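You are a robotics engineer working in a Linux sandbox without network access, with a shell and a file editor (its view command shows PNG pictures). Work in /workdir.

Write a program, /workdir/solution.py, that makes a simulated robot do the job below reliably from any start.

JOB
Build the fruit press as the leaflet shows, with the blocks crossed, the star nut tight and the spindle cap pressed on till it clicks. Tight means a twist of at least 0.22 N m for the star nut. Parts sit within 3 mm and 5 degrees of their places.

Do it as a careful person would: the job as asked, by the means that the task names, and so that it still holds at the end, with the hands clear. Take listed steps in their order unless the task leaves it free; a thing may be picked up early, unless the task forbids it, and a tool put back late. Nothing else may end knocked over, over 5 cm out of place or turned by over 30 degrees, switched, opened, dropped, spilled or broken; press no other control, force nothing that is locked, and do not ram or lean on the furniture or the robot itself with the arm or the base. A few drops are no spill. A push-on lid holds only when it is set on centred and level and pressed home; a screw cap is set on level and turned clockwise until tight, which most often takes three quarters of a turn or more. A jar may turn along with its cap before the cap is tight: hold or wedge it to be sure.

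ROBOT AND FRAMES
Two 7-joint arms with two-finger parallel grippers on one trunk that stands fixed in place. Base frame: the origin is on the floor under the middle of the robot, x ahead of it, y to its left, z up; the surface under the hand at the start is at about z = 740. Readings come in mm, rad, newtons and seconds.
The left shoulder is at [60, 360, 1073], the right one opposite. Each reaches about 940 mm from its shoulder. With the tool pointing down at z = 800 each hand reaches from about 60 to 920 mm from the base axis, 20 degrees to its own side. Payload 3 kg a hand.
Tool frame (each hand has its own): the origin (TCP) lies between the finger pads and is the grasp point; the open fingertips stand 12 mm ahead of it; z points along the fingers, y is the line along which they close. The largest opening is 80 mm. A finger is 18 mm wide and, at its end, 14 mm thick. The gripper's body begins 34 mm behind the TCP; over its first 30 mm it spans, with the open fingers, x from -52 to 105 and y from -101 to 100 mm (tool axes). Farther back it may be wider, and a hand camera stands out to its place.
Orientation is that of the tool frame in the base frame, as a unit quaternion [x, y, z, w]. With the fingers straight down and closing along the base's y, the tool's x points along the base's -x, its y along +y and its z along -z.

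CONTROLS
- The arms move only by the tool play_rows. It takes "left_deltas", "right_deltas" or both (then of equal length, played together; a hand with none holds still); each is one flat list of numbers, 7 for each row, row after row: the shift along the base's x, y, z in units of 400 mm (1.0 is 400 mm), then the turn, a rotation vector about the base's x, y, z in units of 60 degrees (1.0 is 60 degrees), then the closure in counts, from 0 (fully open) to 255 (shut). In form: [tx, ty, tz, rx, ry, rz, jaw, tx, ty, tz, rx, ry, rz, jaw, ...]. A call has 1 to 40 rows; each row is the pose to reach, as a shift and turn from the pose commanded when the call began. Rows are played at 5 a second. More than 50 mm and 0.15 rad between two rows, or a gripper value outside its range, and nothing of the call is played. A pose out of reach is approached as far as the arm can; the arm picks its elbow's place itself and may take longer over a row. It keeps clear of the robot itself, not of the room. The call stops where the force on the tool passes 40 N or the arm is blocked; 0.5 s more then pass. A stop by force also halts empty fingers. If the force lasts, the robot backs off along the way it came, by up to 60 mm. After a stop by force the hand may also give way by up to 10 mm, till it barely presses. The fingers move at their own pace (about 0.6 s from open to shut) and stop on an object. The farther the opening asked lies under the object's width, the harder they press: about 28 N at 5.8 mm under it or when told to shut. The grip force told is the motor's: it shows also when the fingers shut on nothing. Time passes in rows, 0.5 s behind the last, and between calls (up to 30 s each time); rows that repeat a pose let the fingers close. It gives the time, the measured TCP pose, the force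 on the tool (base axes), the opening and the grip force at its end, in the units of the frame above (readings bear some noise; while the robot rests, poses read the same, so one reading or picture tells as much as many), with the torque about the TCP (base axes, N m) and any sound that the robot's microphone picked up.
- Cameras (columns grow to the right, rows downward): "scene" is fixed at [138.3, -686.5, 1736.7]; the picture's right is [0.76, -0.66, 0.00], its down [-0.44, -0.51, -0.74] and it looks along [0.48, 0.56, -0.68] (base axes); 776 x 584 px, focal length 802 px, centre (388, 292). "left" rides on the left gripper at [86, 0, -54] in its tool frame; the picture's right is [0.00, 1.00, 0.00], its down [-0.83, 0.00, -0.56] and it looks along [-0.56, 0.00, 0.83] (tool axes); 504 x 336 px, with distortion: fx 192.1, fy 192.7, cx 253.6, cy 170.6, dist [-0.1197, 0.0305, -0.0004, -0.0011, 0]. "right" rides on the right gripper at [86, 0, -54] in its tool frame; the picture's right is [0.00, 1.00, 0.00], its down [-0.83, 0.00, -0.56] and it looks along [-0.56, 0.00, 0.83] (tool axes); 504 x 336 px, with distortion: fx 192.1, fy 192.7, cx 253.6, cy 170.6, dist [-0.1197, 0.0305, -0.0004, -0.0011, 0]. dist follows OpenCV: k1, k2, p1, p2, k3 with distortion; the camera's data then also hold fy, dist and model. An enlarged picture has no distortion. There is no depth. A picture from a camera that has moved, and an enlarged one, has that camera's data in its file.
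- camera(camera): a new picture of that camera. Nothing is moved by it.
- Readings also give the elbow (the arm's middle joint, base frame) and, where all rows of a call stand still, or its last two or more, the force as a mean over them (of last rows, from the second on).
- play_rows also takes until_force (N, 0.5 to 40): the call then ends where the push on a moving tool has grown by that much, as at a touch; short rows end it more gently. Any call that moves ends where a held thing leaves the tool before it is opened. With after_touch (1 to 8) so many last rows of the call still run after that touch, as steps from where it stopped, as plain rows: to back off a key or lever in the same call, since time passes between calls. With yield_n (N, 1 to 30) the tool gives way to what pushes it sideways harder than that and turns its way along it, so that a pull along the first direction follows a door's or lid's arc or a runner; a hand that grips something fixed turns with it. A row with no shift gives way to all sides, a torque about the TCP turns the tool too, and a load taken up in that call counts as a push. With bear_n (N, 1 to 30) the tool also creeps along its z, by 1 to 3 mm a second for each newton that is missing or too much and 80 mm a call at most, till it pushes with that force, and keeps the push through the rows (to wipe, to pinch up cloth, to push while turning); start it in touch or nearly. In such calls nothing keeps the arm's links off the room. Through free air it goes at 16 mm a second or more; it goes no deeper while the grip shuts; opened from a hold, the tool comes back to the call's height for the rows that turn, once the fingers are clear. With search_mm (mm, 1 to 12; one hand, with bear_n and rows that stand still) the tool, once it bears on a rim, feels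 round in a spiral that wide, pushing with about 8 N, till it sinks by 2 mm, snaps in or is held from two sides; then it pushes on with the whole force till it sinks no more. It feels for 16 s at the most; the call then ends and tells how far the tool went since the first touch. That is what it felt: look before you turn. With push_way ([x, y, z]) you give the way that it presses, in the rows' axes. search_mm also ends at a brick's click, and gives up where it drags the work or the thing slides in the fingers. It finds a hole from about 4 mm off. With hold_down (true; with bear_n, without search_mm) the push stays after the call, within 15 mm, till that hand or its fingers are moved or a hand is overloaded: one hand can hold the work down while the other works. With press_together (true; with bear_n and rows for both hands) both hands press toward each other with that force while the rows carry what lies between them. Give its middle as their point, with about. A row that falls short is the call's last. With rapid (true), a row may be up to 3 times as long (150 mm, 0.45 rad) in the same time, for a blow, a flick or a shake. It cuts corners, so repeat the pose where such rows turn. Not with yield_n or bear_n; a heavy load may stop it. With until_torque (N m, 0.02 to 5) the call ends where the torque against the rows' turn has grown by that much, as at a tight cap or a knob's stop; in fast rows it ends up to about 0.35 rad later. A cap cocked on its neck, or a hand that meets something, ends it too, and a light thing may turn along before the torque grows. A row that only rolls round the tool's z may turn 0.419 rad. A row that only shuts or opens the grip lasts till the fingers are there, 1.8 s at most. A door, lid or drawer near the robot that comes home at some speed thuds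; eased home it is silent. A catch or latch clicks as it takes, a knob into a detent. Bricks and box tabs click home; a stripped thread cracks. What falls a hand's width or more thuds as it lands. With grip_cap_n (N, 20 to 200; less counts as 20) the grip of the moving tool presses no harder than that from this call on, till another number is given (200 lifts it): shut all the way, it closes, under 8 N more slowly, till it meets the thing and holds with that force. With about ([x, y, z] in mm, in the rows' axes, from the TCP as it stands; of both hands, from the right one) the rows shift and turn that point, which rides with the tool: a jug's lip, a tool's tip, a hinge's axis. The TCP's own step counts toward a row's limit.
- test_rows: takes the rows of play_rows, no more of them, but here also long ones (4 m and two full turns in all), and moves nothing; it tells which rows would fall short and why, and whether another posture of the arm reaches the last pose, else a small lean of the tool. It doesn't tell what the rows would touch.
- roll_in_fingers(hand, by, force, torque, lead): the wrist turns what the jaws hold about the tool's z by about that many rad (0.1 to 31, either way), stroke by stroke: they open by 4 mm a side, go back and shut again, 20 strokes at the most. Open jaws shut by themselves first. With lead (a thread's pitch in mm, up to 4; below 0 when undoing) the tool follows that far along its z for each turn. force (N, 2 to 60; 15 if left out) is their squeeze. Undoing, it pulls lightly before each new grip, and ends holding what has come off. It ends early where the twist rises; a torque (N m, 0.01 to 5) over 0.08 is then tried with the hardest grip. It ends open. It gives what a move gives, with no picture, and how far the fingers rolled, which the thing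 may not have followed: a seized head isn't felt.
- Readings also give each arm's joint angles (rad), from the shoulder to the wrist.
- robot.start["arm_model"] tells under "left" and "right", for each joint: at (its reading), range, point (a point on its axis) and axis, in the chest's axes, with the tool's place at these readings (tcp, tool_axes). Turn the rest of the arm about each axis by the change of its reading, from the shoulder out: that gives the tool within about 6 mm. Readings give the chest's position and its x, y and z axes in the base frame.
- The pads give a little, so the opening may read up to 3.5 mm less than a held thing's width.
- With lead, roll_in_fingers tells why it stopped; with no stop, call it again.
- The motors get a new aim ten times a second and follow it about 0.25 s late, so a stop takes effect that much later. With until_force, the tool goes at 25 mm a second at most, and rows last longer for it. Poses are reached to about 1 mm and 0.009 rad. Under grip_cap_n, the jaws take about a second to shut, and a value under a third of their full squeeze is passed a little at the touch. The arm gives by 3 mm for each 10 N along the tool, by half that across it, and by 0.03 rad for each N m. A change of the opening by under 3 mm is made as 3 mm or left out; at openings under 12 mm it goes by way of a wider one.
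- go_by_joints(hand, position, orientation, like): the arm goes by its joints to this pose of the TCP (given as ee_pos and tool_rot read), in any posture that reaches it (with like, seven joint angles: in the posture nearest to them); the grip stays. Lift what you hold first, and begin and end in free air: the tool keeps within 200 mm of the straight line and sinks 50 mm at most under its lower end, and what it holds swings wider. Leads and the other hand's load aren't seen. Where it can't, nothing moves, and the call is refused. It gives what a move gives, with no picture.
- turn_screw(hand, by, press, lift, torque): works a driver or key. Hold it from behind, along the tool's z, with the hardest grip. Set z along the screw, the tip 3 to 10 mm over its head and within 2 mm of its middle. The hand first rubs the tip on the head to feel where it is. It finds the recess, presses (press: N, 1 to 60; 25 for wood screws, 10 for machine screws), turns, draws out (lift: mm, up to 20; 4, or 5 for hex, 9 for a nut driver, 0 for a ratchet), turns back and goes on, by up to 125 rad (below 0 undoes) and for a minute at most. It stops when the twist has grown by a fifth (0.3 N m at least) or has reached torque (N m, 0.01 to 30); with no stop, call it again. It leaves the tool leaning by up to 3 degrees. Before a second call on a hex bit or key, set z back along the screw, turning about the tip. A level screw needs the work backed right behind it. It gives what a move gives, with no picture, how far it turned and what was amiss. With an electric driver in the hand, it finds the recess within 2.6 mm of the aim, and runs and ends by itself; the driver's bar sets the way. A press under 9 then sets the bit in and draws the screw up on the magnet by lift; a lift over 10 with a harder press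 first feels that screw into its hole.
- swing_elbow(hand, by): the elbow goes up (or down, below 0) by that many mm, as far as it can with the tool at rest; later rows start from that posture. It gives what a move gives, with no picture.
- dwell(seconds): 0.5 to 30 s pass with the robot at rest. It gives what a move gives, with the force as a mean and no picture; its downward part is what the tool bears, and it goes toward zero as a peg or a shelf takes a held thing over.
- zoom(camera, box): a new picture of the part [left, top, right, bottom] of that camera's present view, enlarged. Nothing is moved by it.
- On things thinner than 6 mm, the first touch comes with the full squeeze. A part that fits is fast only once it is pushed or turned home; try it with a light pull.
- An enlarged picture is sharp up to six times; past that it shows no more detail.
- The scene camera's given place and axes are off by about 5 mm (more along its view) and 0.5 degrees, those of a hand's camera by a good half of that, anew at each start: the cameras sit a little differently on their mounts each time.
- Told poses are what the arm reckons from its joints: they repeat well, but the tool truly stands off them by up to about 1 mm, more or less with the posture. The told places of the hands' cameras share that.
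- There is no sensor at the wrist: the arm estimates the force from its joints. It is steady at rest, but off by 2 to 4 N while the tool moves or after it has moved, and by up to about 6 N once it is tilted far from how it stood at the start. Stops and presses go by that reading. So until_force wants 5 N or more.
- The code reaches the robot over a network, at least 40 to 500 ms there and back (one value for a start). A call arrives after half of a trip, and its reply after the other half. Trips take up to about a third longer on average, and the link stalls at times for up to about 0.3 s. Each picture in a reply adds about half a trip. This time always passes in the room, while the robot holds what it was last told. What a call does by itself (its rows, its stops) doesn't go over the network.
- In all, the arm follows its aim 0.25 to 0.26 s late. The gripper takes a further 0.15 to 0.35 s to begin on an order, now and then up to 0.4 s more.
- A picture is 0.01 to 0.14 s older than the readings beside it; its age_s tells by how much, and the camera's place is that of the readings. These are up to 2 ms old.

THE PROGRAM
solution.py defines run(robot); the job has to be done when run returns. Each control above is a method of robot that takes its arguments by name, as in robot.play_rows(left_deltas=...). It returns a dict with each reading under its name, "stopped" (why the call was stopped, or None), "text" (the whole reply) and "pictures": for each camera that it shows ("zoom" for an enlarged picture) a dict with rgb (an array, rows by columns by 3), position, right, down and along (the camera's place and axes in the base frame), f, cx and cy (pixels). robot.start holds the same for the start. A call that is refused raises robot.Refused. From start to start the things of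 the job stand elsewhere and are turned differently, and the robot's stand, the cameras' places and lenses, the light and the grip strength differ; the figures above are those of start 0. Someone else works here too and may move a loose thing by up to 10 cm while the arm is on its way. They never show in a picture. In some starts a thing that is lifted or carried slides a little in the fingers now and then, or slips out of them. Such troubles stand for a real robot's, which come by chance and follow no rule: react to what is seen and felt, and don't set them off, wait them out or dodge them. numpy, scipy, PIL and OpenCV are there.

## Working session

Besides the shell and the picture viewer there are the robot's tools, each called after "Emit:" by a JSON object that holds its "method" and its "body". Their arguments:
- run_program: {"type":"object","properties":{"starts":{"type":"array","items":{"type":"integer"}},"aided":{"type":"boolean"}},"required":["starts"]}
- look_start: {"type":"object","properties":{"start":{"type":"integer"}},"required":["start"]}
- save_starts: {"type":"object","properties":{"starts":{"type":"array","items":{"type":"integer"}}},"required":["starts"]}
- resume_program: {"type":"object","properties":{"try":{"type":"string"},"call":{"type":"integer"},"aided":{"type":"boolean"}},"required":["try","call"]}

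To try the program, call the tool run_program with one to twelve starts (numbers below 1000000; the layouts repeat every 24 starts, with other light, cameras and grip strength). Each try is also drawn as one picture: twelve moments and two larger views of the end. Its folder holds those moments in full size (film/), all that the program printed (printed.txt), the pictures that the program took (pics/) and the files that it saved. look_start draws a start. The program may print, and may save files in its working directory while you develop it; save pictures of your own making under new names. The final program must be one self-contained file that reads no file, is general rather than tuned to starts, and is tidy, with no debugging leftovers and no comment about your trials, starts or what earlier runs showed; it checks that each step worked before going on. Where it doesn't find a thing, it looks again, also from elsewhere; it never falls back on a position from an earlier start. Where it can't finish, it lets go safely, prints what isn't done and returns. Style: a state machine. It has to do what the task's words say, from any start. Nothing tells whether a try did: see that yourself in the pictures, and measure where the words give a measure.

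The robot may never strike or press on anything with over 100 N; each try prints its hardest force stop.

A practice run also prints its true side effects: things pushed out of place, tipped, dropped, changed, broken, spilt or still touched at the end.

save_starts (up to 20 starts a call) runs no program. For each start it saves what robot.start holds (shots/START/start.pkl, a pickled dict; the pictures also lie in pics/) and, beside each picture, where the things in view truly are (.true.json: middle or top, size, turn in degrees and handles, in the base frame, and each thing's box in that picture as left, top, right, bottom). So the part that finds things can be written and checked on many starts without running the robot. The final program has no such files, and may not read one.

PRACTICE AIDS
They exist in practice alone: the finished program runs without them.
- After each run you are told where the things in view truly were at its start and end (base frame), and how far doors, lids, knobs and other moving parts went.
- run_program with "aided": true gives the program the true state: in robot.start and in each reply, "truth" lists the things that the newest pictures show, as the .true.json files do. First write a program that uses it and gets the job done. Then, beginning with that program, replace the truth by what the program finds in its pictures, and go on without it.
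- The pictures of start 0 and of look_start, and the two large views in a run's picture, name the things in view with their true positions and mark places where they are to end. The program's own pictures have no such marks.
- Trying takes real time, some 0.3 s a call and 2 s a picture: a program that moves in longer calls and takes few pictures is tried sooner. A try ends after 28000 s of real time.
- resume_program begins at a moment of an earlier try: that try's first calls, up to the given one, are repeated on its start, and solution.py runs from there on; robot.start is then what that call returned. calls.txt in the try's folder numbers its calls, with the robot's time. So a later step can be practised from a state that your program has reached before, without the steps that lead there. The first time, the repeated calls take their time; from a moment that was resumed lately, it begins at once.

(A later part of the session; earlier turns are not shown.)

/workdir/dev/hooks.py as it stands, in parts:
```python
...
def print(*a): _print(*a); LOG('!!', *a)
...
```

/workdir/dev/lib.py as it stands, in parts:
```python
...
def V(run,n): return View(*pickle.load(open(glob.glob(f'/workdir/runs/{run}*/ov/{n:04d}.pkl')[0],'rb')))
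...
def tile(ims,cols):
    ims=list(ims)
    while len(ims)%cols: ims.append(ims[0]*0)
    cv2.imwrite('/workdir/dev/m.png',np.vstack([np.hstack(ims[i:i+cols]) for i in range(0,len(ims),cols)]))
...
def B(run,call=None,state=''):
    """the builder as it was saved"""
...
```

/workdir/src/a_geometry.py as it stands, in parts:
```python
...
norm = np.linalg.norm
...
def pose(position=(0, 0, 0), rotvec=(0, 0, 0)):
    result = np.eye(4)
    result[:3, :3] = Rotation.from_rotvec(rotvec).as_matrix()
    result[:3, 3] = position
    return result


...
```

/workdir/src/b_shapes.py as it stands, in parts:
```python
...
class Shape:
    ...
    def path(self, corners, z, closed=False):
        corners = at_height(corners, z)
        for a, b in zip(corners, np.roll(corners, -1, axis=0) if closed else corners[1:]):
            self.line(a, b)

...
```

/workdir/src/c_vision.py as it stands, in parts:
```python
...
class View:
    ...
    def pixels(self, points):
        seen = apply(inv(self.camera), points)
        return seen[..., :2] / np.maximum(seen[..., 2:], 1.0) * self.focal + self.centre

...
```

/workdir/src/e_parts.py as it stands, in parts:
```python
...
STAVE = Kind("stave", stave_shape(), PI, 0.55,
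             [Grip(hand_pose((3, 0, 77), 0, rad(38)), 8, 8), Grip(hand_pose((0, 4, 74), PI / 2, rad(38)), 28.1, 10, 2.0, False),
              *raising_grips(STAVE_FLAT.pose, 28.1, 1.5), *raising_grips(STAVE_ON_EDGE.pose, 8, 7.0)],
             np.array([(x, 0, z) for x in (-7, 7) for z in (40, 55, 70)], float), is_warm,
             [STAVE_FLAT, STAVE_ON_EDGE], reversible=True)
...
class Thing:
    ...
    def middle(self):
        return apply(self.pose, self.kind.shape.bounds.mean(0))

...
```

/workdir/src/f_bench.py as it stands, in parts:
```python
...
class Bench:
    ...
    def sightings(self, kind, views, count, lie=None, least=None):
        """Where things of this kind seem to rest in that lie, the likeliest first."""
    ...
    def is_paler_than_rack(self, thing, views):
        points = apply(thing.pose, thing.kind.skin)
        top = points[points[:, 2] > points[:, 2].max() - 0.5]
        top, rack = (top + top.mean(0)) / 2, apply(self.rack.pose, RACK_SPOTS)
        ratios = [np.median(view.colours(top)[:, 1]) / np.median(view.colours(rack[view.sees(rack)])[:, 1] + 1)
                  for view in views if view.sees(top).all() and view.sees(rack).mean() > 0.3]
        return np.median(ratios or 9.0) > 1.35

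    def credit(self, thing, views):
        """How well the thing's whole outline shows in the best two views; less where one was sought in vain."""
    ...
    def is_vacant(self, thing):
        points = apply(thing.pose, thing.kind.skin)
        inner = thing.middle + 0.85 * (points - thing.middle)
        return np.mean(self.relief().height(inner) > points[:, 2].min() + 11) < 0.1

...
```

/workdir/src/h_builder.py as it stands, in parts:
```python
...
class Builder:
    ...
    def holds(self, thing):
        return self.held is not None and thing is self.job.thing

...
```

```bash
cd /workdir; cat src/c_vision.py
```

```text
# ---------------------------------------------------------------------------------------------
# Vision

CAMERA_IN_TOOL = pose((86.2, 0, -53.9), (0, -rad(34.21), 0)) @ upright((0, 0, 0), PI / 2)


def edge_field(image, blur):
    """Edge directions as complex numbers of doubled angle, near 1 in size on any clear edge."""
    if blur > 1:
        image = cv2.GaussianBlur(image, (0, 0), 0.5 * blur)
    dx, dy = (cv2.Sobel(image, cv2.CV_32F, *order) * max(blur, 1) / 8 for order in ((1, 0), (0, 1)))
    xx, yy, xy = (dx * dx).sum(2), (dy * dy).sum(2), (dx * dy).sum(2)
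    scale = cv2.dilate(xx + yy, np.ones((2 * round(blur) + 3,) * 2)) + 4 * np.median(xx + yy) + 4 * max(blur, 1) ** 2
    return cv2.GaussianBlur(np.dstack([(yy - xx) / scale, -2 * xy / scale]), (0, 0), min(blur, 0.3 + 0.7 * blur))


def doubled(tangents):
    angles = 2 * np.arctan2(tangents[..., 1], tangents[..., 0])
    return np.stack([np.cos(angles), np.sin(angles)], axis=-1)


def sample(image, pixels, border=cv2.BORDER_CONSTANT, method=cv2.INTER_LINEAR):
    pixels = np.asarray(pixels, np.float32)
    return cv2.remap(image, pixels[..., 0], pixels[..., 1], method, borderMode=border)


def span(reach, step):
    return np.arange(-round(reach / step), round(reach / step) + 1) * step


def lattice(x=(0,), y=(0,), z=(0,), rx=(0,), ry=(0,), rz=(0,)):
    """All combinations of these shifts and turns."""
    return np.array(np.meshgrid(x, y, z, rx, ry, rz), float).reshape(6, -1).T


@dataclass
class Sighting:
    pose: np.ndarray
    score: float        # share of the edges in sight that the picture shows
    count: int = 0      # of the edge points in sight
    closure: float = 0.0    # the score of the side that shows least

    @property
    def evidence(self):
        return self.count * (self.score - 0.4)


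class View:
    """An undistorted picture from a hand camera."""

    def __init__(self, picture, mount, width):
        told = np.eye(4)
        told[:3] = np.stack([picture[key] for key in ("right", "down", "along", "position")], axis=1)
        self.told = pose(place_of(told), rotvec_of(told))
        self.picture, self.width = picture, width
        self.tool = self.told @ inv(CAMERA_IN_TOOL)
        self.camera = self.told @ mount
        self.focal, self.centre = picture["f"], np.array([picture["cx"], picture["cy"]]) - 0.5
        self.image = cv2.GaussianBlur(np.asarray(picture["rgb"], np.float32), (0, 0), 0.6)
        self.fields = {}
        self.grain = float(np.median(norm(np.diff(self.image, axis=1), axis=2)))
        self.screens = hand_screens(self.tool, width)

    def pixels(self, points):
        seen = apply(inv(self.camera), points)
        return seen[..., :2] / np.maximum(seen[..., 2:], 1.0) * self.focal + self.centre

    def holds(self, pixels, margin=3):
        return ((pixels > margin) & (pixels < np.array(self.image.shape[1::-1]) - 1 - margin)).all(-1)

    def scale_at(self, point):
        """Pixels to a mm."""
        return self.focal / max(apply(inv(self.camera), point)[2], 1.0)

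    def sees(self, points, screens=(), margin=0.5):
        seen = self.holds(self.pixels(points))
        for shape, where in (*self.screens, *screens):
            back = inv(where)
            seen[seen] = ~shape.hides(apply(back, points[seen]), apply(back, place_of(self.camera)), margin)
        return seen

    def at_level(self, where, height):
        """The pose moved along its line of sight to that height."""
        eye, spot = place_of(self.camera), place_of(where)
        return shift(*(spot - eye) * (height - spot[2]) / (spot[2] - eye[2])) @ where

    def colours(self, points):
        return sample(self.image, self.pixels(points)[None], cv2.BORDER_REPLICATE)[0]

    def edges_of(self, shape, where, screens):
        """The edge points in sight and their tangents, in the shape's axes."""
        points, tangents = shape.edges(apply(inv(where), place_of(self.camera)))
        seen = self.sees(apply(where, points), screens)
        return points[seen], tangents[seen]

    def ways(self, points, tangents, where):
        return unit(self.pixels(apply(where, points + 0.1 * tangents)) - self.pixels(apply(where, points)))

    def agreement(self, shape, guess, axes, steps, screens, blur):
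        """How well the shape lies on edges when the guess is moved by each of the steps."""
        points, tangents = self.edges_of(shape, guess, screens)
        scores = np.zeros(len(steps))
        if len(points) < 8:
            return scores
        few = np.linspace(0, len(points) - 1, min(len(points), 300)).astype(int)
        points, tangents = points[few], tangents[few]
        turns, groups = np.unique(steps[:, 3:], axis=0, return_inverse=True)
        for group, turn in enumerate(turns):
            chosen, swung = groups.ravel() == group, stepped(guess, axes, (0, 0, 0, *turn))
            moved = apply(swung, points) + (steps[chosen, :3] @ axes[:3, :3].T)[:, None]
            found = sample(self.directions(blur), self.pixels(moved))
            scores[chosen] = (found * doubled(self.ways(points, tangents, swung))).sum((1, 2))
        return scores

    def directions(self, blur):
        if blur not in self.fields:
            self.fields[blur] = edge_field(self.image, blur)
        return self.fields[blur]

    def nearest_edges(self, pixels, ways, reach):
        """For each pixel, how far across its way an edge lies, and how strong that is."""
        across = turned(ways, PI / 2)
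        steps = np.arange(-reach - 1, reach + 1.01, 0.5)
        profile = np.mean([sample(self.image, pixels[:, None] + steps[:, None] * across[:, None] + along * ways[:, None],
                                  cv2.BORDER_REPLICATE, cv2.INTER_CUBIC) for along in (-1.5, 0, 1.5)], axis=0)
        slope = norm(profile[:, 2:] - profile[:, :-2], axis=2)
        before, here, after, steps = slope[:, :-2], slope[:, 1:-1], slope[:, 2:], steps[2:-2]
        merit = np.minimum(here, 25) * np.exp(-(steps / reach) ** 2) * ((here >= before) & (here > after))
        best = np.arange(len(pixels)), merit.argmax(1)
        bend = np.minimum(before[best] - 2 * here[best] + after[best], -1e-6)
        offsets = steps[best[1]] + 0.25 * np.clip((before[best] - after[best]) / bend, -1, 1)
        return offsets, here[best] * (merit[best] > 0) * (here[best] > 1.5 + 1.5 * self.grain)


def sweep(views, shape, guess, axes, steps, screens=(), blur=1.0, count=1):
    """Of the guess moved by each step, the poses that lie better on edges than all near them."""
    scores = sum(view.agreement(shape, guess, axes, steps, screens, blur) for view in views) - 1e-6 * norm(steps, axis=1)
    steps = steps[np.argsort(-scores)[:400 * count - 399]]
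    corners = apply(inv(axes) @ guess, shape.bounds) @ Rotation.from_rotvec(-steps[:, 3:]).as_matrix() + steps[:, None, :3]
    outlines = np.hstack([view.pixels(apply(axes, corners)).reshape(len(steps), -1) for view in views])
    outdone = KDTree(outlines).query_pairs(3.5 * blur, p=np.inf, output_type="ndarray")[:, 1]
    return [stepped(guess, axes, step) for step in np.delete(steps, outdone, axis=0)[:count]]


def fit(views, shape, start, axes, spread, screens=(), reaches=(3, 2, 2)):
    """The pose near the start whose edges lie on those of the pictures; spread says how freely it may move."""
    seen = [(view, points, tangents) for view in views
            for points, tangents in [view.edges_of(shape, start, screens)] if len(points) >= 8]
    if not seen:
        return Sighting(start, 0.0)

    def pixels_at(amounts):
        return [view.pixels(apply(stepped(start, axes, amounts), points)) for view, points, _ in seen]

    def misses(amounts):
        return ((np.vstack(pixels_at(amounts)) - np.vstack(pixels)) * across).sum(1) - offsets

    change = np.zeros(6)
    for reach in reaches:
        pixels = pixels_at(change)
        ways = [view.ways(points, tangents, stepped(start, axes, change)) for view, points, tangents in seen]
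        across = turned(np.vstack(ways), PI / 2)
        offsets, strength = np.hstack([view.nearest_edges(at, way, reach) for (view, _, _), at, way in zip(seen, pixels, ways)])
        slopes = np.stack([(misses(change + 1e-4 * way) - misses(change)) / 1e-4 for way in np.eye(6)], axis=1)
        for _ in range(4):
            miss = misses(change)
            weights = np.minimum(strength / 15, 1) / (1 + (miss / (0.25 * reach)) ** 2) / 0.7 ** 2
            change -= np.linalg.solve(slopes.T @ (slopes * weights[:, None]) + np.diag(np.power(spread, -2.0)),
                                      slopes.T @ (weights * miss) + change / np.square(spread))
    directions = np.vstack([sample(view.directions(1.0), at[None])[0] for (view, _, _), at in zip(seen, pixels_at(change))])
    shown = (abs(misses(change)) < 1.2) & (strength > 0) & ((directions * doubled(np.vstack(ways))).sum(1) > 0.05)
    facing = across * np.sign((np.vstack([at - at.mean(0) for at in pixels]) * across).sum(1, keepdims=True))
    sides = [facing @ way > 0.75 for way in circle(1.0, 12)]
    closure = min((shown[side].mean() for side in sides if side.sum() >= 6), default=0.0)
    return Sighting(stepped(start, axes, change), float(shown.mean()), len(shown), float(closure))


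def search(views, shape, guess, axes, steps, spread, screens=(), count=3):
    """The best of the fits that begin at the guess itself and at the likeliest steps from it."""
    starts = [guess, *sweep(views, shape, guess, axes, steps, screens, 1.5, count)]
    return max((fit(views, shape, start, axes, spread, screens) for start in starts), key=lambda found: found.evidence)


def locate(view, shape, guess, reach, rise=0.0, twist=0.0, screens=(), count=1):
    """Finds a thing that lies as guessed, within reach of the guess sideways, in height and in yaw."""
    middle = apply(guess, shape.points.mean(0))
    pixel, axes = 1 / view.scale_at(middle), shift(*middle)
    unmoved = fit([view], shape, guess, axes, (3, 3, max(rise, 1e-3), 1e-5, 1e-5, max(twist, 1e-5)), screens)
    if reach <= 1.5 * pixel:
        return unmoved
    step, size = max(reach / 10, pixel), norm((apply(guess, shape.points) - middle)[:, :2], axis=1).max()
    steps = lattice(span(reach, step), span(reach, step), span(rise, 2.5 * step), rz=span(twist, 1.5 * step / size))
    nearer = (2.5 * step if step > 1.5 * pixel else 0.0, min(rise, 6 * step), min(twist, 3 * step / size))
    found = [locate(view, shape, where, *nearer, screens)
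             for where in sweep([view], shape, guess, axes, steps, screens, max(1.0, 0.5 * step / pixel), count)]
    return max([*found, unmoved], key=lambda sighting: sighting.score)


def pinpoint(views, shape, guess, twist, screens):
    """The pose near the guess, tipped in any way, on which several views agree."""
    steps = lattice(span(4, 2), span(4, 2), span(18, 3), span(0.45, 0.09), span(0.45, 0.09), span(twist / 2, 0.1))
    spread = (3, 3, 3, 0.1, 0.1, 0.1)
    starts = [locate(view, shape, guess, 15, 0, twist, screens, 3).pose for view in views]
    for _ in range(2):
        found = []
        for view, start in zip(views, starts):
            axes = pose(apply(start, shape.bounds.mean(0)), rotvec_of(view.camera))
            found.append(fit(views, shape, search(views, shape, start, axes, steps, spread, screens).pose, axes, spread, screens))
        best = max(found, key=lambda sighting: sighting.evidence)
        starts = [best.pose] * len(views)
    return best


class Plan:
    """A raster over the work area: rows along x, columns along y."""

    def __init__(self, low, high, cell):
        self.low, self.cell = np.array(low, float), cell
        self.x, self.y = np.meshgrid(np.arange(low[0], high[0], cell), np.arange(low[1], high[1], cell), indexing="ij")

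    def points(self, z):
        return np.dstack([self.x, self.y, np.full(self.x.shape, z)])

    def cells(self, points):
        index = np.round((np.asarray(points)[..., :2] - self.low) / self.cell).astype(int)
        index = np.clip(index, 0, np.subtract(self.x.shape, 1))
        return index[..., 0], index[..., 1]


def sketch_of(shape, where):
    """Edge points and their tangents by height: level edges that show from above, and plumb ones of a slender thing."""
    points, tangents = shape.edges(apply(inv(where), (0, 0, 1e4)))
    points, tangents, bounds = apply(where, points), tangents @ where[:3, :3].T, apply(where, shape.bounds)
    heights = points[:, 2].round(1)
    shown = (heights > bounds[:, 2].min() + 3.5) & (abs(tangents[:, 2]) < 0.1)
    sketch = {z: (points[shown & level, :2], tangents[shown & level, :2]) for z in np.unique(heights[shown]) for level in [heights == z]}
    if np.ptp(bounds[:, 2]) > 2 * np.ptp(bounds[:, :2]):
        corners = np.unique(bounds[:, :2], axis=0)
        sketch.update({z: (np.repeat(corners, 8, axis=0), None) for z in np.arange(7.0, bounds[:, 2].max() - 5, 12)})
    return sketch


def proposals(view, sketch, period, support, count):
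    """The likeliest poses of a thing that stands about at the support's height, in a view from above."""
    x, y = place_of(view.camera)[:2]
    plan = Plan((x - 220, y - 360), (x + 330, y + 360), 1.4)
    size = tuple(cv2.getOptimalDFTSize(n) for n in plan.x.shape)
    plumb, spectra = doubled(np.dstack([plan.y - y, plan.x - x])).astype(np.float32), {}
    for z, (_, tangents) in sketch.items():
        pixels = view.pixels(plan.points(support + z))
        found = edge_field(sample(view.image, pixels, cv2.BORDER_REPLICATE), 0.8) * view.holds(pixels)[..., None]
        if tangents is None:
            found = np.dstack([(found * plumb).sum(2), np.zeros_like(found[..., 0])])
        spectra[z] = cv2.dft(np.pad(found, [(0, size[0] - found.shape[0]), (0, size[1] - found.shape[1]), (0, 0)]))
    radius = max(norm(points, axis=1).max() for points, _ in sketch.values())
    best, yaws = np.full(size, -1.0), np.zeros(size)
    for yaw in np.linspace(0, period, int(period * radius / 3.5) + 1, endpoint=False):
        product = 0
        for z, (points, tangents) in sketch.items():
            stencil = np.zeros((*size, 2), np.float32)
            index = np.round(turned(points, yaw) / plan.cell).astype(int) % size
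            np.add.at(stencil, (index[:, 0], index[:, 1]), (1, 0) if tangents is None else doubled(turned(tangents, yaw)[:, ::-1]))
            product = product + cv2.mulSpectrums(spectra[z], cv2.dft(stencil), 0, conjB=True)
        score = cv2.idft(product, flags=cv2.DFT_SCALE)[..., 0] / sum(len(points) for points, _ in sketch.values())
        yaws[score > best] = yaw
        best = np.maximum(best, score)
    best = best[:plan.x.shape[0], :plan.x.shape[1]]
    peaks = np.argwhere((best == cv2.dilate(best, np.ones((13, 13)))) & (best > 0.1))
    peaks = peaks[np.argsort(-best[tuple(peaks.T)])[:count]]
    return [upright((plan.x[i, j], plan.y[i, j], support), yaws[i, j]) for i, j in peaks]
```

```bash
cd /workdir; cat dev/e6.py; ls runs/038_start68/st | grep survey; ls runs/038_start68/ov | grep pkl | awk -F. '$1>=403 && $1<=445' | tr '\n' ' '; ls runs/038_start68/ov | grep pkl | awk -F. '$1>=1176 ' | tr '\n' ' '
```

```text
from lib import *
import re
def Q(T): return '%s ax%s'%(place_of(T).round(0),T[:3,2].round(2))
def pin2(views, shape, guess, twist, screens):
    steps = lattice(span(4, 2), span(4, 2), span(18, 3), span(0.45, 0.09), span(0.45, 0.09), span(twist / 2, 0.1))
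    spread = (3, 3, 3, 0.1, 0.1, 0.1)
    def best_from(starts):
        found = []
        for view, start in starts:
            axes = pose(apply(start, shape.bounds.mean(0)), rotvec_of(view.camera))
            found.append(fit(views, shape, search(views, shape, start, axes, steps, spread, screens).pose, axes, spread, screens))
        return max(found, key=lambda sighting: sighting.evidence)
    a = best_from((view, locate(view, shape, guess, 15, 0, twist, screens, 3).pose) for view in views)
    b = best_from((view, a.pose) for view in views)
    return a,b
for run in sys.argv[1:]:
  for f in sorted(glob.glob(f'/workdir/runs/{run}*/st/*_examine.pkl'))[:14]:
    d=f.split('/')[3];n=int(os.path.basename(f)[:4])
    try: b=B(d+'/',n,'examine')
    except Exception as e: print(d,n,'x');continue
    th=getattr(b,'suspect',None) or b.job.thing
    ns=[k for k in sorted(int(os.path.basename(g)[:4]) for g in glob.glob(f'/workdir/runs/{d}/ov/*.pkl')) if k>n][:3]
    if len(ns)<3 or th.pose is None: continue
    views=[V(d,k) for k in ns];t=time.time()
    a,c=pin2(views,th.kind.shape,th.pose,0 if th.is_round else .2,b.bench.screens(th.middle,without=th))
    print(d,n,th.kind.name[:7],'%.2f %.2f'%(a.score,a.closure),Q(a.pose),'| %.2f %.2f'%(c.score,c.closure),'%.1f %.0f'%(apart(a.pose,c.pose)[0],np.degrees(np.arccos(min(1,a.pose[:3,2]@c.pose[:3,2])))),'%.0fs'%(time.time()-t),flush=True)
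0000_survey.pkl
0047_survey.pkl
0231_survey.pkl
0408_survey.pkl
0590_survey.pkl
0662_survey.pkl
0723_survey.pkl
0784_survey.pkl
0895_survey.pkl
0933_survey.pkl
0989_survey.pkl
1027_survey.pkl
1074_survey.pkl
1122_survey.pkl
1171_survey.pkl
1209_survey.pkl
0403.pkl 0410.pkl 0412.pkl 0417.pkl 0419.pkl 0424.pkl 0426.pkl 0429.pkl 0431.pkl 0436.pkl 0438.pkl 0441.pkl 0443.pkl 1177.pkl 1182.pkl 1184.pkl 1189.pkl 1191.pkl 1195.pkl 1197.pkl 1202.pkl 1204.pkl 1207.pkl 1209.pkl 1214.pkl 1216.pkl 1221.pkl 1223.pkl 1228.pkl 1230.pkl 1233.pkl 1235.pkl 1240.pkl 1242.pkl 1245.pkl 1247.pkl 
```

```bash
cd /workdir/dev; export OMP_NUM_THREADS=1 OPENBLAS_NUM_THREADS=1; cat > q2.py <<'EOF'
from lib import *
# q2.py RUN CALL x y : candidates of find_stray
run,n=sys.argv[1],int(sys.argv[2]);at=np.array(sys.argv[3:5],float)
b=B(run+'/',n,'survey');bench=b.bench
ns=[k for k in sorted(int(os.path.basename(g)[:4]) for g in glob.glob(f'/workdir/runs/{run}/ov/*.pkl')) if k>n][:12]
views=[V(run,k) for k in ns];kind=STAVE
ims=[]
for v in views:
    p=v.pixels(np.array([*at,745.]))
    if v.holds(p):
        im=np.ascontiguousarray(v.picture['rgb'][...,::-1]);x,y=p.astype(int)
        im=cv2.copyMakeBorder(im,60,60,60,60,0)[y:y+120,x:x+120];ims.append(cv2.resize(im,(360,360),interpolation=cv2.INTER_CUBIC))
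        cv2.putText(ims[-1],str(v.picture['n']),(5,20),0,.6,(0,255,0))
tile(ims,3)
for lie in kind.lies:
    for s in bench.sightings(kind,views,24,lie,0.4):
        t=Thing(kind,s.pose);near=norm(t.middle[:2]-at)<40
        vac,pale=bench.is_vacant(t),bench.is_paler_than_rack(t,views)
        if near or (vac and pale): print('*' if near else ' ',kind.lies.index(lie),t.middle.round(),t.pose[:3,2].round(2),'%.2f %.2f'%(s.score,s.closure),vac,pale,'%.2f'%bench.credit(t,views))
EOF
python q2.py 038_start68 408 902 409
```

```text
  0 [ 614. -353.  782.] [ 0. -0.  1.] 0.92 0.00 True True 0.42
  0 [ 666. -349.  782.] [0. 0. 1.] 0.91 0.00 True True 0.37
  0 [ 776. -343.  782.] [0. 0. 1.] 0.91 0.00 True True 0.45
  0 [ 715. -347.  782.] [0. 0. 1.] 0.90 0.00 True True 0.45
  0 [ 692. -349.  782.] [0. 0. 1.] 0.90 0.00 True True 0.43
  0 [ 761. -344.  782.] [0. 0. 1.] 0.88 0.00 True True 0.43
  0 [ 714. -347.  782.] [ 0. -0.  1.] 0.88 0.00 True True 0.45
  0 [ 649. -350.  782.] [0. 0. 1.] 0.87 0.00 True True 0.43
  0 [ 727. -346.  782.] [0. 0. 1.] 0.87 0.00 True True 0.44
  0 [ 706. -349.  782.] [-0.  0.  1.] 0.87 0.00 True True 0.44
  0 [ 695. -169.  800.] [ 0. -0.  1.] 0.87 0.53 True True 0.26
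  0 [ 775. -343.  782.] [ 0. -0.  1.] 0.86 0.00 True True 0.45
  0 [ 825. -340.  782.] [ 0. -0.  1.] 0.85 0.00 True True 0.36
  0 [ 580. -178.  782.] [0. 0. 1.] 0.85 0.00 True True 0.39
  0 [ 756. -344.  782.] [ 0. -0.  1.] 0.84 0.00 True True 0.43
  0 [ 850. -339.  782.] [ 0. -0.  1.] 0.84 0.29 True True 0.42
  0 [ 693. -348.  782.] [-0. -0.  1.] 0.82 0.00 True True 0.42
  0 [577. 357. 790.] [ 0. -0.  1.] 0.81 0.00 True True 0.34
  0 [ 732. -346.  782.] [0. 0. 1.] 0.81 0.00 True True 0.45
  0 [ 817. -450.  782.] [ 0. -0.  1.] 0.81 0.00 True True 0.27
  0 [ 798. -342.  782.] [0. 0. 1.] 0.81 0.00 True True 0.46
  0 [ 582. -204.  782.] [0. 0. 1.] 0.81 0.00 True True 0.36
  0 [ 816. -604.  782.] [ 0. -0.  1.] 0.81 0.00 True True 0.29
  0 [ 817. -461.  782.] [ 0. -0.  1.] 0.81 0.00 True True 0.22
  0 [ 690. -348.  782.] [ 0. -0.  1.] 0.80 0.00 True True 0.40
  0 [ 756. -346.  782.] [-0. -0.  1.] 0.80 0.00 True True 0.40
  0 [ 817. -481.  782.] [ 0. -0.  1.] 0.80 0.00 True True 0.22
  0 [ 581. -194.  782.] [0. 0. 1.] 0.80 0.00 True True 0.39
  0 [ 589. -335.  782.] [-0. -0.  1.] 0.79 0.00 True True 0.27
  0 [ 720. -349.  782.] [0. 0. 1.] 0.78 0.00 True True 0.45
  0 [ 588. -314.  782.] [ 0. -0.  1.] 0.78 0.00 True True 0.35
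  0 [ 834. -344.  782.] [-0. -0.  1.] 0.78 0.00 True True 0.33
  0 [ 585. -284.  782.] [ 0. -0.  1.] 0.77 0.00 True True 0.39
  0 [ 816. -511.  782.] [ 0. -0.  1.] 0.77 0.00 True True 0.22
* 0 [877. 425. 782.] [0. 0. 1.] 0.77 0.00 True False 0.46
  0 [ 652. -351.  782.] [0. 0. 1.] 0.77 0.00 True True 0.42
  0 [ 785. -343.  782.] [ 0. -0.  1.] 0.77 0.00 True True 0.44
  0 [ 817. -546.  782.] [ 0. -0.  1.] 0.77 0.00 True True 0.28
  0 [ 707. -116.  800.] [ 0. -0.  1.] 0.76 0.00 True True 0.27
  0 [578. 379. 790.] [-0. -0.  1.] 0.76 0.00 True True 0.30
  0 [578. 320. 790.] [-0. -0.  1.] 0.76 0.00 True True 0.34
* 0 [869. 408. 782.] [0. 0. 1.] 0.76 0.00 True False 0.30
  0 [774. 487. 782.] [ 0. -0.  1.] 0.75 0.00 True True 0.26
  0 [578. 343. 790.] [-0.  0.  1.] 0.75 0.00 True True 0.34
  0 [843. 278. 810.] [-0. -0.  1.] 0.75 0.50 True True 0.24
  0 [ 579. -200.  782.] [-0.  0.  1.] 0.75 0.00 True True 0.39
  0 [ 808. -512.  782.] [ 0. -0.  1.] 0.74 0.00 True True 0.27
  0 [ 693. -156.  800.] [-0. -0.  1.] 0.74 0.00 True True 0.28
  0 [578. 285. 790.] [-0. -0.  1.] 0.74 0.00 True True 0.31
  0 [ 816. -518.  782.] [ 0. -0.  1.] 0.73 0.00 True True 0.23
  0 [ 816. -581.  782.] [ 0. -0.  1.] 0.73 0.00 True True 0.31
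  0 [ 576. -151.  782.] [-0. -0.  1.] 0.73 0.00 True True 0.29
  0 [ 807. -546.  782.] [ 0. -0.  1.] 0.72 0.00 True True 0.29
  0 [ 807. -536.  782.] [ 0. -0.  1.] 0.71 0.00 True True 0.28
  0 [ 582. -243.  782.] [0. 0. 1.] 0.70 0.00 True True 0.33
  0 [832. 184. 782.] [ 0. -0.  1.] 0.69 0.00 True True 0.21
  0 [814. 172. 782.] [-0. -0.  1.] 0.69 0.00 True True 0.20
  0 [ 580. -207.  782.] [-0. -0.  1.] 0.69 0.00 True True 0.36
* 0 [914. 410. 782.] [0. 0. 1.] 0.69 0.00 True False 0.30
  0 [ 587. -279.  782.] [0. 0. 1.] 0.68 0.00 True True 0.37
  0 [557. -26. 782.] [-0. -0.  1.] 0.68 0.00 True True 0.19
  0 [ 695. -185.  800.] [-0. -0.  1.] 0.68 0.25 True True 0.25
  0 [768. 585. 782.] [-0. -0.  1.] 0.67 0.00 True True 0.19
  0 [1021. -419.  782.] [-0.  0.  1.] 0.67 0.00 True True 0.34
  0 [577. 315. 790.] [-0. -0.  1.] 0.66 0.00 True True 0.31
  0 [770. 103. 782.] [-0.  0.  1.] 0.66 0.00 True True 0.17
  0 [576. 340. 790.] [-0.  0.  1.] 0.64 0.00 True True 0.34
  0 [ 694. -154.  800.] [ 0. -0.  1.] 0.64 0.00 True True 0.28
  0 [771. 576. 782.] [ 0. -0.  1.] 0.63 0.00 True True 0.21
  0 [ 699. -117.  800.] [-0.  0.  1.] 0.63 0.00 True True 0.35
  0 [ 880. -399.  782.] [0. 0. 1.] 0.63 0.00 True True 0.25
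  0 [ 582. -251.  782.] [-0. -0.  1.] 0.63 0.00 True True 0.33
  0 [867. -82. 782.] [-0. -0.  1.] 0.63 0.00 True True 0.24
  0 [ 693. -138.  800.] [ 0. -0.  1.] 0.62 0.00 True True 0.34
  0 [573. -94. 782.] [0. 0. 1.] 0.62 0.00 True True 0.26
  0 [1008. -399.  782.] [-0.  0.  1.] 0.61 0.00 True True 0.27
  0 [ 581. -223.  782.] [0. 0. 1.] 0.61 0.00 True True 0.34
* 0 [887. 408. 782.] [0. 0. 1.] 0.61 0.00 True False 0.29
  0 [ 596. -136.  782.] [0. 0. 1.] 0.61 0.00 True True 0.26
  0 [ 632. -122.  800.] [-0.  0.  1.] 0.60 0.00 True True 0.26
  0 [ 825. -620.  782.] [ 0. -0.  1.] 0.60 0.00 True True 0.22
  0 [ 981. -399.  782.] [-0.  0.  1.] 0.60 0.00 True True 0.25
  0 [ 995. -399.  782.] [-0.  0.  1.] 0.60 0.00 True True 0.26
* 0 [902. 417. 782.] [0. 0. 1.] 0.59 0.00 True False 0.32
  0 [ 628. -122.  800.] [0. 0. 1.] 0.57 0.00 True True 0.25
  0 [ 618. -163.  800.] [-0.  0.  1.] 0.57 0.07 True True 0.23
  0 [ 876. -593.  782.] [-0. -0.  1.] 0.57 0.00 True True 0.20
  0 [ 665. -158.  782.] [-0. -0.  1.] 0.57 0.04 True True 0.24
  0 [575. 383. 790.] [ 0. -0.  1.] 0.56 0.00 True True 0.27
  0 [721.  30. 801.] [-0. -0.  1.] 0.56 0.00 True True 0.32
  0 [ 840. -321.  782.] [ 0. -0.  1.] 0.56 0.00 True True 0.20
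  0 [ 667. -170.  782.] [ 0. -0.  1.] 0.54 0.00 True True 0.27
  0 [785. 195. 782.] [-0. -0.  1.] 0.54 0.00 True True 0.22
  0 [ 795. -607.  782.] [0. 0. 1.] 0.54 0.00 True True 0.21
  0 [560. 400. 782.] [0. 0. 1.] 0.53 0.00 True True 0.21
  0 [575. 375. 790.] [ 0. -0.  1.] 0.53 0.00 True True 0.26
  0 [745. 462. 810.] [ 0. -0.  1.] 0.52 0.00 True True 0.33
  0 [ 596. -122.  782.] [ 0. -0.  1.] 0.52 0.15 True True 0.18
  0 [ 666. -177.  782.] [-0. -0.  1.] 0.51 0.00 True True 0.24
  0 [ 873. -269.  782.] [-0. -0.  1.] 0.51 0.00 True True 0.19
* 0 [886. 409. 782.] [0. 0. 1.] 0.51 0.00 True False 0.28
* 0 [879. 399. 782.] [-0.  0.  1.] 0.50 0.00 True True 0.23
  0 [ 597. -170.  782.] [0. 0. 1.] 0.49 0.00 True True 0.21
  0 [ 868. -211.  782.] [-0. -0.  1.] 0.49 0.00 True True 0.20
  0 [575. 279. 790.] [ 0. -0.  1.] 0.48 0.00 True True 0.26
  0 [ 598. -187.  782.] [0. 0. 1.] 0.48 0.00 True True 0.24
  0 [581. 402. 790.] [ 0. -0.  1.] 0.48 0.00 True True 0.19
  0 [799. 473. 790.] [ 0. -0.  1.] 0.47 0.00 True True 0.26
  0 [547. 553. 782.] [-0. -0.  1.] 0.46 0.00 True True 0.12
  0 [ 836. -548.  782.] [-0. -0.  1.] 0.46 0.00 True True 0.15
  0 [ 635. -159.  800.] [0. 0. 1.] 0.46 0.19 True True 0.18
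  0 [618. -79. 782.] [-0. -0.  1.] 0.46 0.00 True True 0.24
  0 [ 756. -171.  782.] [-0.  0.  1.] 0.45 0.00 True True 0.11
  0 [ 628. -333.  782.] [-0. -0.  1.] 0.45 0.00 True True 0.17
  0 [ 685. -118.  800.] [-0.  0.  1.] 0.45 0.00 True True 0.33
  0 [792. 473. 790.] [-0. -0.  1.] 0.44 0.00 True True 0.26
  0 [ 808. -390.  782.] [0. 0. 1.] 0.44 0.00 True True 0.18
  0 [ 606. -311.  782.] [-0.  0.  1.] 0.44 0.00 True True 0.23
  0 [ 683. -122.  800.] [ 0. -0.  1.] 0.43 0.00 True True 0.30
  0 [ 874. -241.  782.] [-0. -0.  1.] 0.41 0.00 True True 0.20
  0 [ 681. -155.  800.] [ 0. -0.  1.] 0.41 0.00 True True 0.18
  0 [ 680. -330.  782.] [ 0. -0.  1.] 0.40 0.00 True True 0.15
  1 [ 694. -147.  764.] [ 0.06 -1.    0.  ] 0.97 0.86 True True 0.45
  1 [ 631. -151.  764.] [ 0.06 -1.    0.  ] 0.96 0.86 True True 0.34
  1 [ 630. -152.  764.] [ 0.06 -1.    0.  ] 0.96 0.83 True True 0.36
* 1 [905. 407. 746.] [-1.   -0.07  0.  ] 0.96 0.84 True False 0.75
  1 [ 630. -150.  764.] [ 0.06 -1.   -0.  ] 0.95 0.92 True True 0.34
  1 [ 694. -146.  764.] [ 0.06 -1.    0.  ] 0.95 0.85 True True 0.67
  1 [ 693. -146.  764.] [ 0.05 -1.    0.  ] 0.95 0.83 True True 0.49
  1 [ 695. -148.  764.] [ 0.07 -1.   -0.  ] 0.94 0.83 True True 0.39
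  1 [ 628. -150.  764.] [ 0.06 -1.    0.  ] 0.92 0.79 True True 0.37
* 1 [903. 409. 746.] [-1.   -0.03 -0.  ] 0.91 0.21 True False 0.60
* 1 [904. 407. 746.] [-1.   -0.03 -0.  ] 0.89 0.14 True False 0.63
* 1 [903. 408. 746.] [-1.   -0.03  0.  ] 0.89 0.50 True False 0.76
  1 [ 693. -145.  764.] [ 0.06 -1.   -0.  ] 0.85 0.38 True True 0.49
  1 [ 695. -153.  764.] [ 0.06 -1.   -0.  ] 0.79 0.00 True True 0.33
  1 [ 631. -156.  764.] [ 0.06 -1.   -0.  ] 0.75 0.00 True True 0.29
  1 [ 630. -157.  764.] [ 0.06 -1.   -0.  ] 0.75 0.00 True True 0.29
* 1 [904. 439. 746.] [-1.   -0.03 -0.  ] 0.64 0.03 True True 0.26
  1 [ 864. -589.  746.] [-1.    0.01 -0.  ] 0.64 0.08 True True 0.27
  1 [ 907. -411.  746.] [-1.  0.  0.] 0.63 0.00 True True 0.23
  1 [ 836. -640.  746.] [-0.01 -1.    0.  ] 0.62 0.00 True True 0.28
* 1 [886. 408. 746.] [-1.   -0.03 -0.  ] 0.62 0.00 True False 0.32
* 1 [884. 408. 746.] [-1.   -0.04 -0.  ] 0.62 0.00 True False 0.32
* 1 [877. 438. 746.] [ 0.05 -1.    0.  ] 0.61 0.00 True True 0.30
  1 [ 634. -332.  746.] [-1.   -0.04 -0.  ] 0.61 0.00 True True 0.30
  1 [ 606. -307.  746.] [ 0.06 -1.    0.  ] 0.61 0.00 True True 0.29
  1 [ 853. -383.  746.] [ 0.02 -1.   -0.  ] 0.60 0.00 True True 0.23
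  1 [ 908. -442.  746.] [ 0.99 -0.16 -0.  ] 0.58 0.35 True True 0.30
  1 [ 841. -320.  746.] [-1.   -0.04  0.  ] 0.58 0.00 True True 0.26
  1 [ 866. -291.  746.] [ 0.06 -1.    0.  ] 0.58 0.00 True True 0.29
  1 [ 606. -320.  746.] [ 0.06 -1.    0.  ] 0.57 0.00 True True 0.28
  1 [1029. -411.  746.] [-1.    0.01  0.  ] 0.57 0.00 True True 0.21
  1 [ 854. -373.  746.] [ 0.05 -1.   -0.  ] 0.55 0.00 True True 0.24
  1 [ 509. -167.  746.] [-0. -1.  0.] 0.55 0.00 True True 0.21
  1 [ 837. -533.  746.] [-0.01 -1.   -0.  ] 0.54 0.00 True True 0.23
  1 [ 606. -309.  746.] [ 0.05 -1.   -0.  ] 0.54 0.00 True True 0.29
  1 [ 867. -301.  746.] [ 0.07 -1.   -0.  ] 0.53 0.00 True True 0.27
  1 [ 510. -253.  746.] [-0. -1. -0.] 0.52 0.04 True True 0.21
  1 [ 485. -279.  746.] [-1. -0. -0.] 0.51 0.00 True True 0.25
  1 [ 629. -333.  746.] [-1.   -0.07 -0.  ] 0.50 0.05 True True 0.32
  1 [ 569. -307.  746.] [ 0.06 -1.    0.  ] 0.50 0.00 True True 0.18
* 1 [902. 440. 746.] [-1.   -0.03 -0.  ] 0.50 0.00 True True 0.30
  1 [485. -77. 746.] [-1.    0.01  0.  ] 0.49 0.00 True True 0.16
  1 [ 483. -390.  746.] [-1.  0.  0.] 0.48 0.00 True True 0.19
  1 [ 840. -318.  746.] [-1.   -0.06 -0.  ] 0.47 0.00 True True 0.26
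  1 [ 843. -320.  746.] [-1.   -0.06  0.  ] 0.46 0.00 True True 0.26
  1 [ 626. -334.  746.] [-1.   -0.06 -0.  ] 0.46 0.00 True True 0.32
  1 [ 449. -236.  746.] [ 0.13 -0.99  0.  ] 0.46 0.29 True True 0.19
  1 [ 897. -440.  746.] [ 0.99 -0.15  0.  ] 0.45 0.00 True True 0.19
  1 [830. -79. 746.] [-1.   -0.05 -0.  ] 0.45 0.00 True True 0.23
  1 [ 865. -297.  746.] [ 0.05 -1.    0.  ] 0.45 0.00 True True 0.29
  1 [ 859. -444.  746.] [ 0.02 -1.    0.  ] 0.44 0.06 True True 0.22
  1 [ 484. -307.  746.] [-1.    0.01 -0.  ] 0.43 0.00 True True 0.21
  1 [ 845. -320.  746.] [-1.   -0.06  0.  ] 0.41 0.00 True True 0.26
  1 [ 865. -299.  746.] [ 0.06 -1.   -0.  ] 0.41 0.00 True True 0.29
  1 [734. -31. 746.] [ 0.94 -0.33 -0.  ] 0.41 0.21 True True 0.26
  1 [ 509. -334.  746.] [-0.01 -1.   -0.  ] 0.41 0.00 True True 0.17
  1 [ 606. -315.  746.] [ 0.06 -1.    0.  ] 0.41 0.00 True True 0.30
  1 [ 724. -105.  746.] [ 0.07 -1.   -0.  ] 0.40 0.00 True True 0.21
  2 [ 801. -342.  756.] [-1.   -0.06  0.  ] 0.95 0.00 True True 0.46
  2 [ 818. -624.  756.] [-0.01 -1.   -0.  ] 0.94 0.00 True True 0.38
  2 [ 657. -350.  756.] [-1.   -0.07  0.  ] 0.92 0.00 True True 0.40
  2 [ 790. -342.  756.] [-1.   -0.06  0.  ] 0.92 0.00 True True 0.46
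  2 [ 820. -340.  756.] [-1.   -0.05 -0.  ] 0.91 0.00 True True 0.46
  2 [ 649. -350.  756.] [-1.   -0.04  0.  ] 0.91 0.00 True True 0.41
  2 [ 683. -349.  756.] [-1.   -0.06  0.  ] 0.91 0.00 True True 0.43
  2 [ 722. -346.  756.] [-1.   -0.06  0.  ] 0.91 0.00 True True 0.37
  2 [ 763. -344.  756.] [-1.   -0.06  0.  ] 0.91 0.00 True True 0.45
  2 [ 742. -345.  756.] [-1.   -0.06  0.  ] 0.90 0.00 True True 0.44
  2 [ 781. -343.  756.] [-1.   -0.06 -0.  ] 0.90 0.00 True True 0.44
  2 [ 742. -345.  756.] [-1.   -0.06  0.  ] 0.88 0.00 True True 0.45
  2 [ 664. -350.  756.] [-1.   -0.06  0.  ] 0.87 0.00 True True 0.42
  2 [ 579. -170.  756.] [ 0.07 -1.   -0.  ] 0.85 0.00 True True 0.39
  2 [ 578. -200.  756.] [-0. -1. -0.] 0.85 0.00 True True 0.40
  2 [ 773. -343.  756.] [-1.   -0.07 -0.  ] 0.84 0.00 True True 0.42
  2 [ 577. -239.  756.] [ 0.06 -1.   -0.  ] 0.83 0.00 True True 0.39
  2 [ 571. -115.  756.] [ 0.05 -1.    0.  ] 0.82 0.70 True True 0.27
  2 [576. 418. 764.] [ 0.03 -1.    0.  ] 0.81 0.00 True True 0.37
  2 [ 573. -139.  756.] [ 0.07 -1.    0.  ] 0.81 0.00 True True 0.31
  2 [1024. -407.  756.] [-1. -0. -0.] 0.79 0.00 True True 0.28
  2 [ 580. -278.  756.] [ 0.07 -1.   -0.  ] 0.78 0.00 True True 0.41
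  2 [ 703. -143.  774.] [ 0.06 -1.    0.  ] 0.76 0.18 True True 0.40
  2 [617. 203. 756.] [-1.    0.05  0.  ] 0.75 0.00 True True 0.34
  2 [1018. -418.  756.] [-1.   -0.01 -0.  ] 0.75 0.00 True True 0.22
  2 [ 872. -106.  756.] [ 0.06 -1.    0.  ] 0.74 0.00 True True 0.33
  2 [736. -66. 756.] [-1.    0.01 -0.  ] 0.74 0.00 True True 0.39
  2 [ 729. -345.  756.] [-1.   -0.06  0.  ] 0.72 0.00 True True 0.40
  2 [ 942. -418.  756.] [-1.   -0.01 -0.  ] 0.71 0.00 True True 0.24
  2 [ 699. -159.  774.] [ 0.07 -1.   -0.  ] 0.70 0.00 True True 0.27
  2 [ 992. -407.  756.] [-1.   -0.01 -0.  ] 0.69 0.00 True True 0.23
  2 [ 576. -207.  756.] [ 0.06 -1.   -0.  ] 0.68 0.00 True True 0.39
  2 [ 997. -418.  756.] [-1.   -0.01 -0.  ] 0.68 0.00 True True 0.26
  2 [683. 202. 756.] [-1.    0.02 -0.  ] 0.67 0.00 True True 0.33
  2 [ 575. -205.  756.] [ 0.06 -1.   -0.  ] 0.65 0.00 True True 0.39
  2 [ 799. -617.  756.] [-0. -1. -0.] 0.60 0.00 True True 0.31
  2 [577. 379. 764.] [-0. -1. -0.] 0.57 0.00 True True 0.32
  2 [1007. -426.  756.] [-1.    0.04  0.  ] 0.57 0.00 True True 0.28
  2 [ 816. -472.  756.] [-0.02 -1.   -0.  ] 0.57 0.00 True True 0.26
  2 [ 805. -590.  756.] [ 0. -1.  0.] 0.56 0.00 True True 0.32
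  2 [ 805. -620.  756.] [-0. -1.  0.] 0.54 0.00 True True 0.33
  2 [ 890. -406.  756.] [-1. -0. -0.] 0.54 0.00 True True 0.27
  2 [ 978. -426.  756.] [-1.  0. -0.] 0.54 0.00 True True 0.29
  2 [ 953. -390.  756.] [-1.    0.01  0.  ] 0.54 0.00 True True 0.18
  2 [ 806. -463.  756.] [-0.02 -1.    0.  ] 0.53 0.00 True True 0.31
  2 [ 805. -590.  756.] [ 0.01 -1.   -0.  ] 0.53 0.00 True True 0.33
  2 [653. 202. 756.] [-1.    0.01 -0.  ] 0.53 0.00 True True 0.23
  2 [966. -96. 756.] [-0.18 -0.98 -0.  ] 0.52 0.00 True True 0.20
  2 [636. 202. 756.] [-1.  0. -0.] 0.52 0.00 True True 0.23
  2 [1008. -424.  756.] [-0.99  0.11 -0.  ] 0.51 0.00 True True 0.26
  2 [ 912. -406.  756.] [-1.   -0.01 -0.  ] 0.51 0.00 True True 0.24
  2 [ 805. -553.  756.] [-0.01 -1.    0.  ] 0.51 0.00 True True 0.32
  2 [705. 202. 756.] [-1.  0.  0.] 0.51 0.00 True True 0.27
  2 [664. 202. 756.] [-1.    0.01 -0.  ] 0.50 0.00 True True 0.29
  2 [ 800. -524.  756.] [-0. -1. -0.] 0.49 0.00 True True 0.35
  2 [ 848. -623.  756.] [-0.01 -1.   -0.  ] 0.48 0.00 True True 0.23
  2 [ 963. -109.  756.] [-0.17 -0.99 -0.  ] 0.47 0.00 True True 0.23
  2 [ 800. -510.  756.] [-0.01 -1.    0.  ] 0.47 0.00 True True 0.31
  2 [ 806. -520.  756.] [ 0.02 -1.   -0.  ] 0.46 0.00 True True 0.28
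  2 [ 632. -337.  756.] [-1.   -0.06  0.  ] 0.45 0.00 True True 0.23
  2 [ 598. -292.  756.] [ 0.12 -0.99  0.  ] 0.44 0.00 True True 0.26
  2 [ 840. -318.  756.] [-1.   -0.07 -0.  ] 0.44 0.00 True True 0.21
  2 [577. 394. 764.] [-0. -1. -0.] 0.44 0.00 True True 0.31
  2 [ 584. -275.  756.] [ 0.05 -1.   -0.  ] 0.43 0.00 True True 0.40
  2 [975. -56. 756.] [-0.17 -0.98 -0.  ] 0.43 0.00 True True 0.22
  2 [ 771. -342.  756.] [-1.   -0.01 -0.  ] 0.42 0.00 True True 0.43
  2 [692. 188. 756.] [-1.    0.01  0.  ] 0.42 0.00 True True 0.22
  2 [ 968. -111.  756.] [-0.08 -1.    0.  ] 0.41 0.00 True True 0.24
  2 [ 848. -614.  756.] [-0.02 -1.    0.  ] 0.41 0.00 True True 0.21
```

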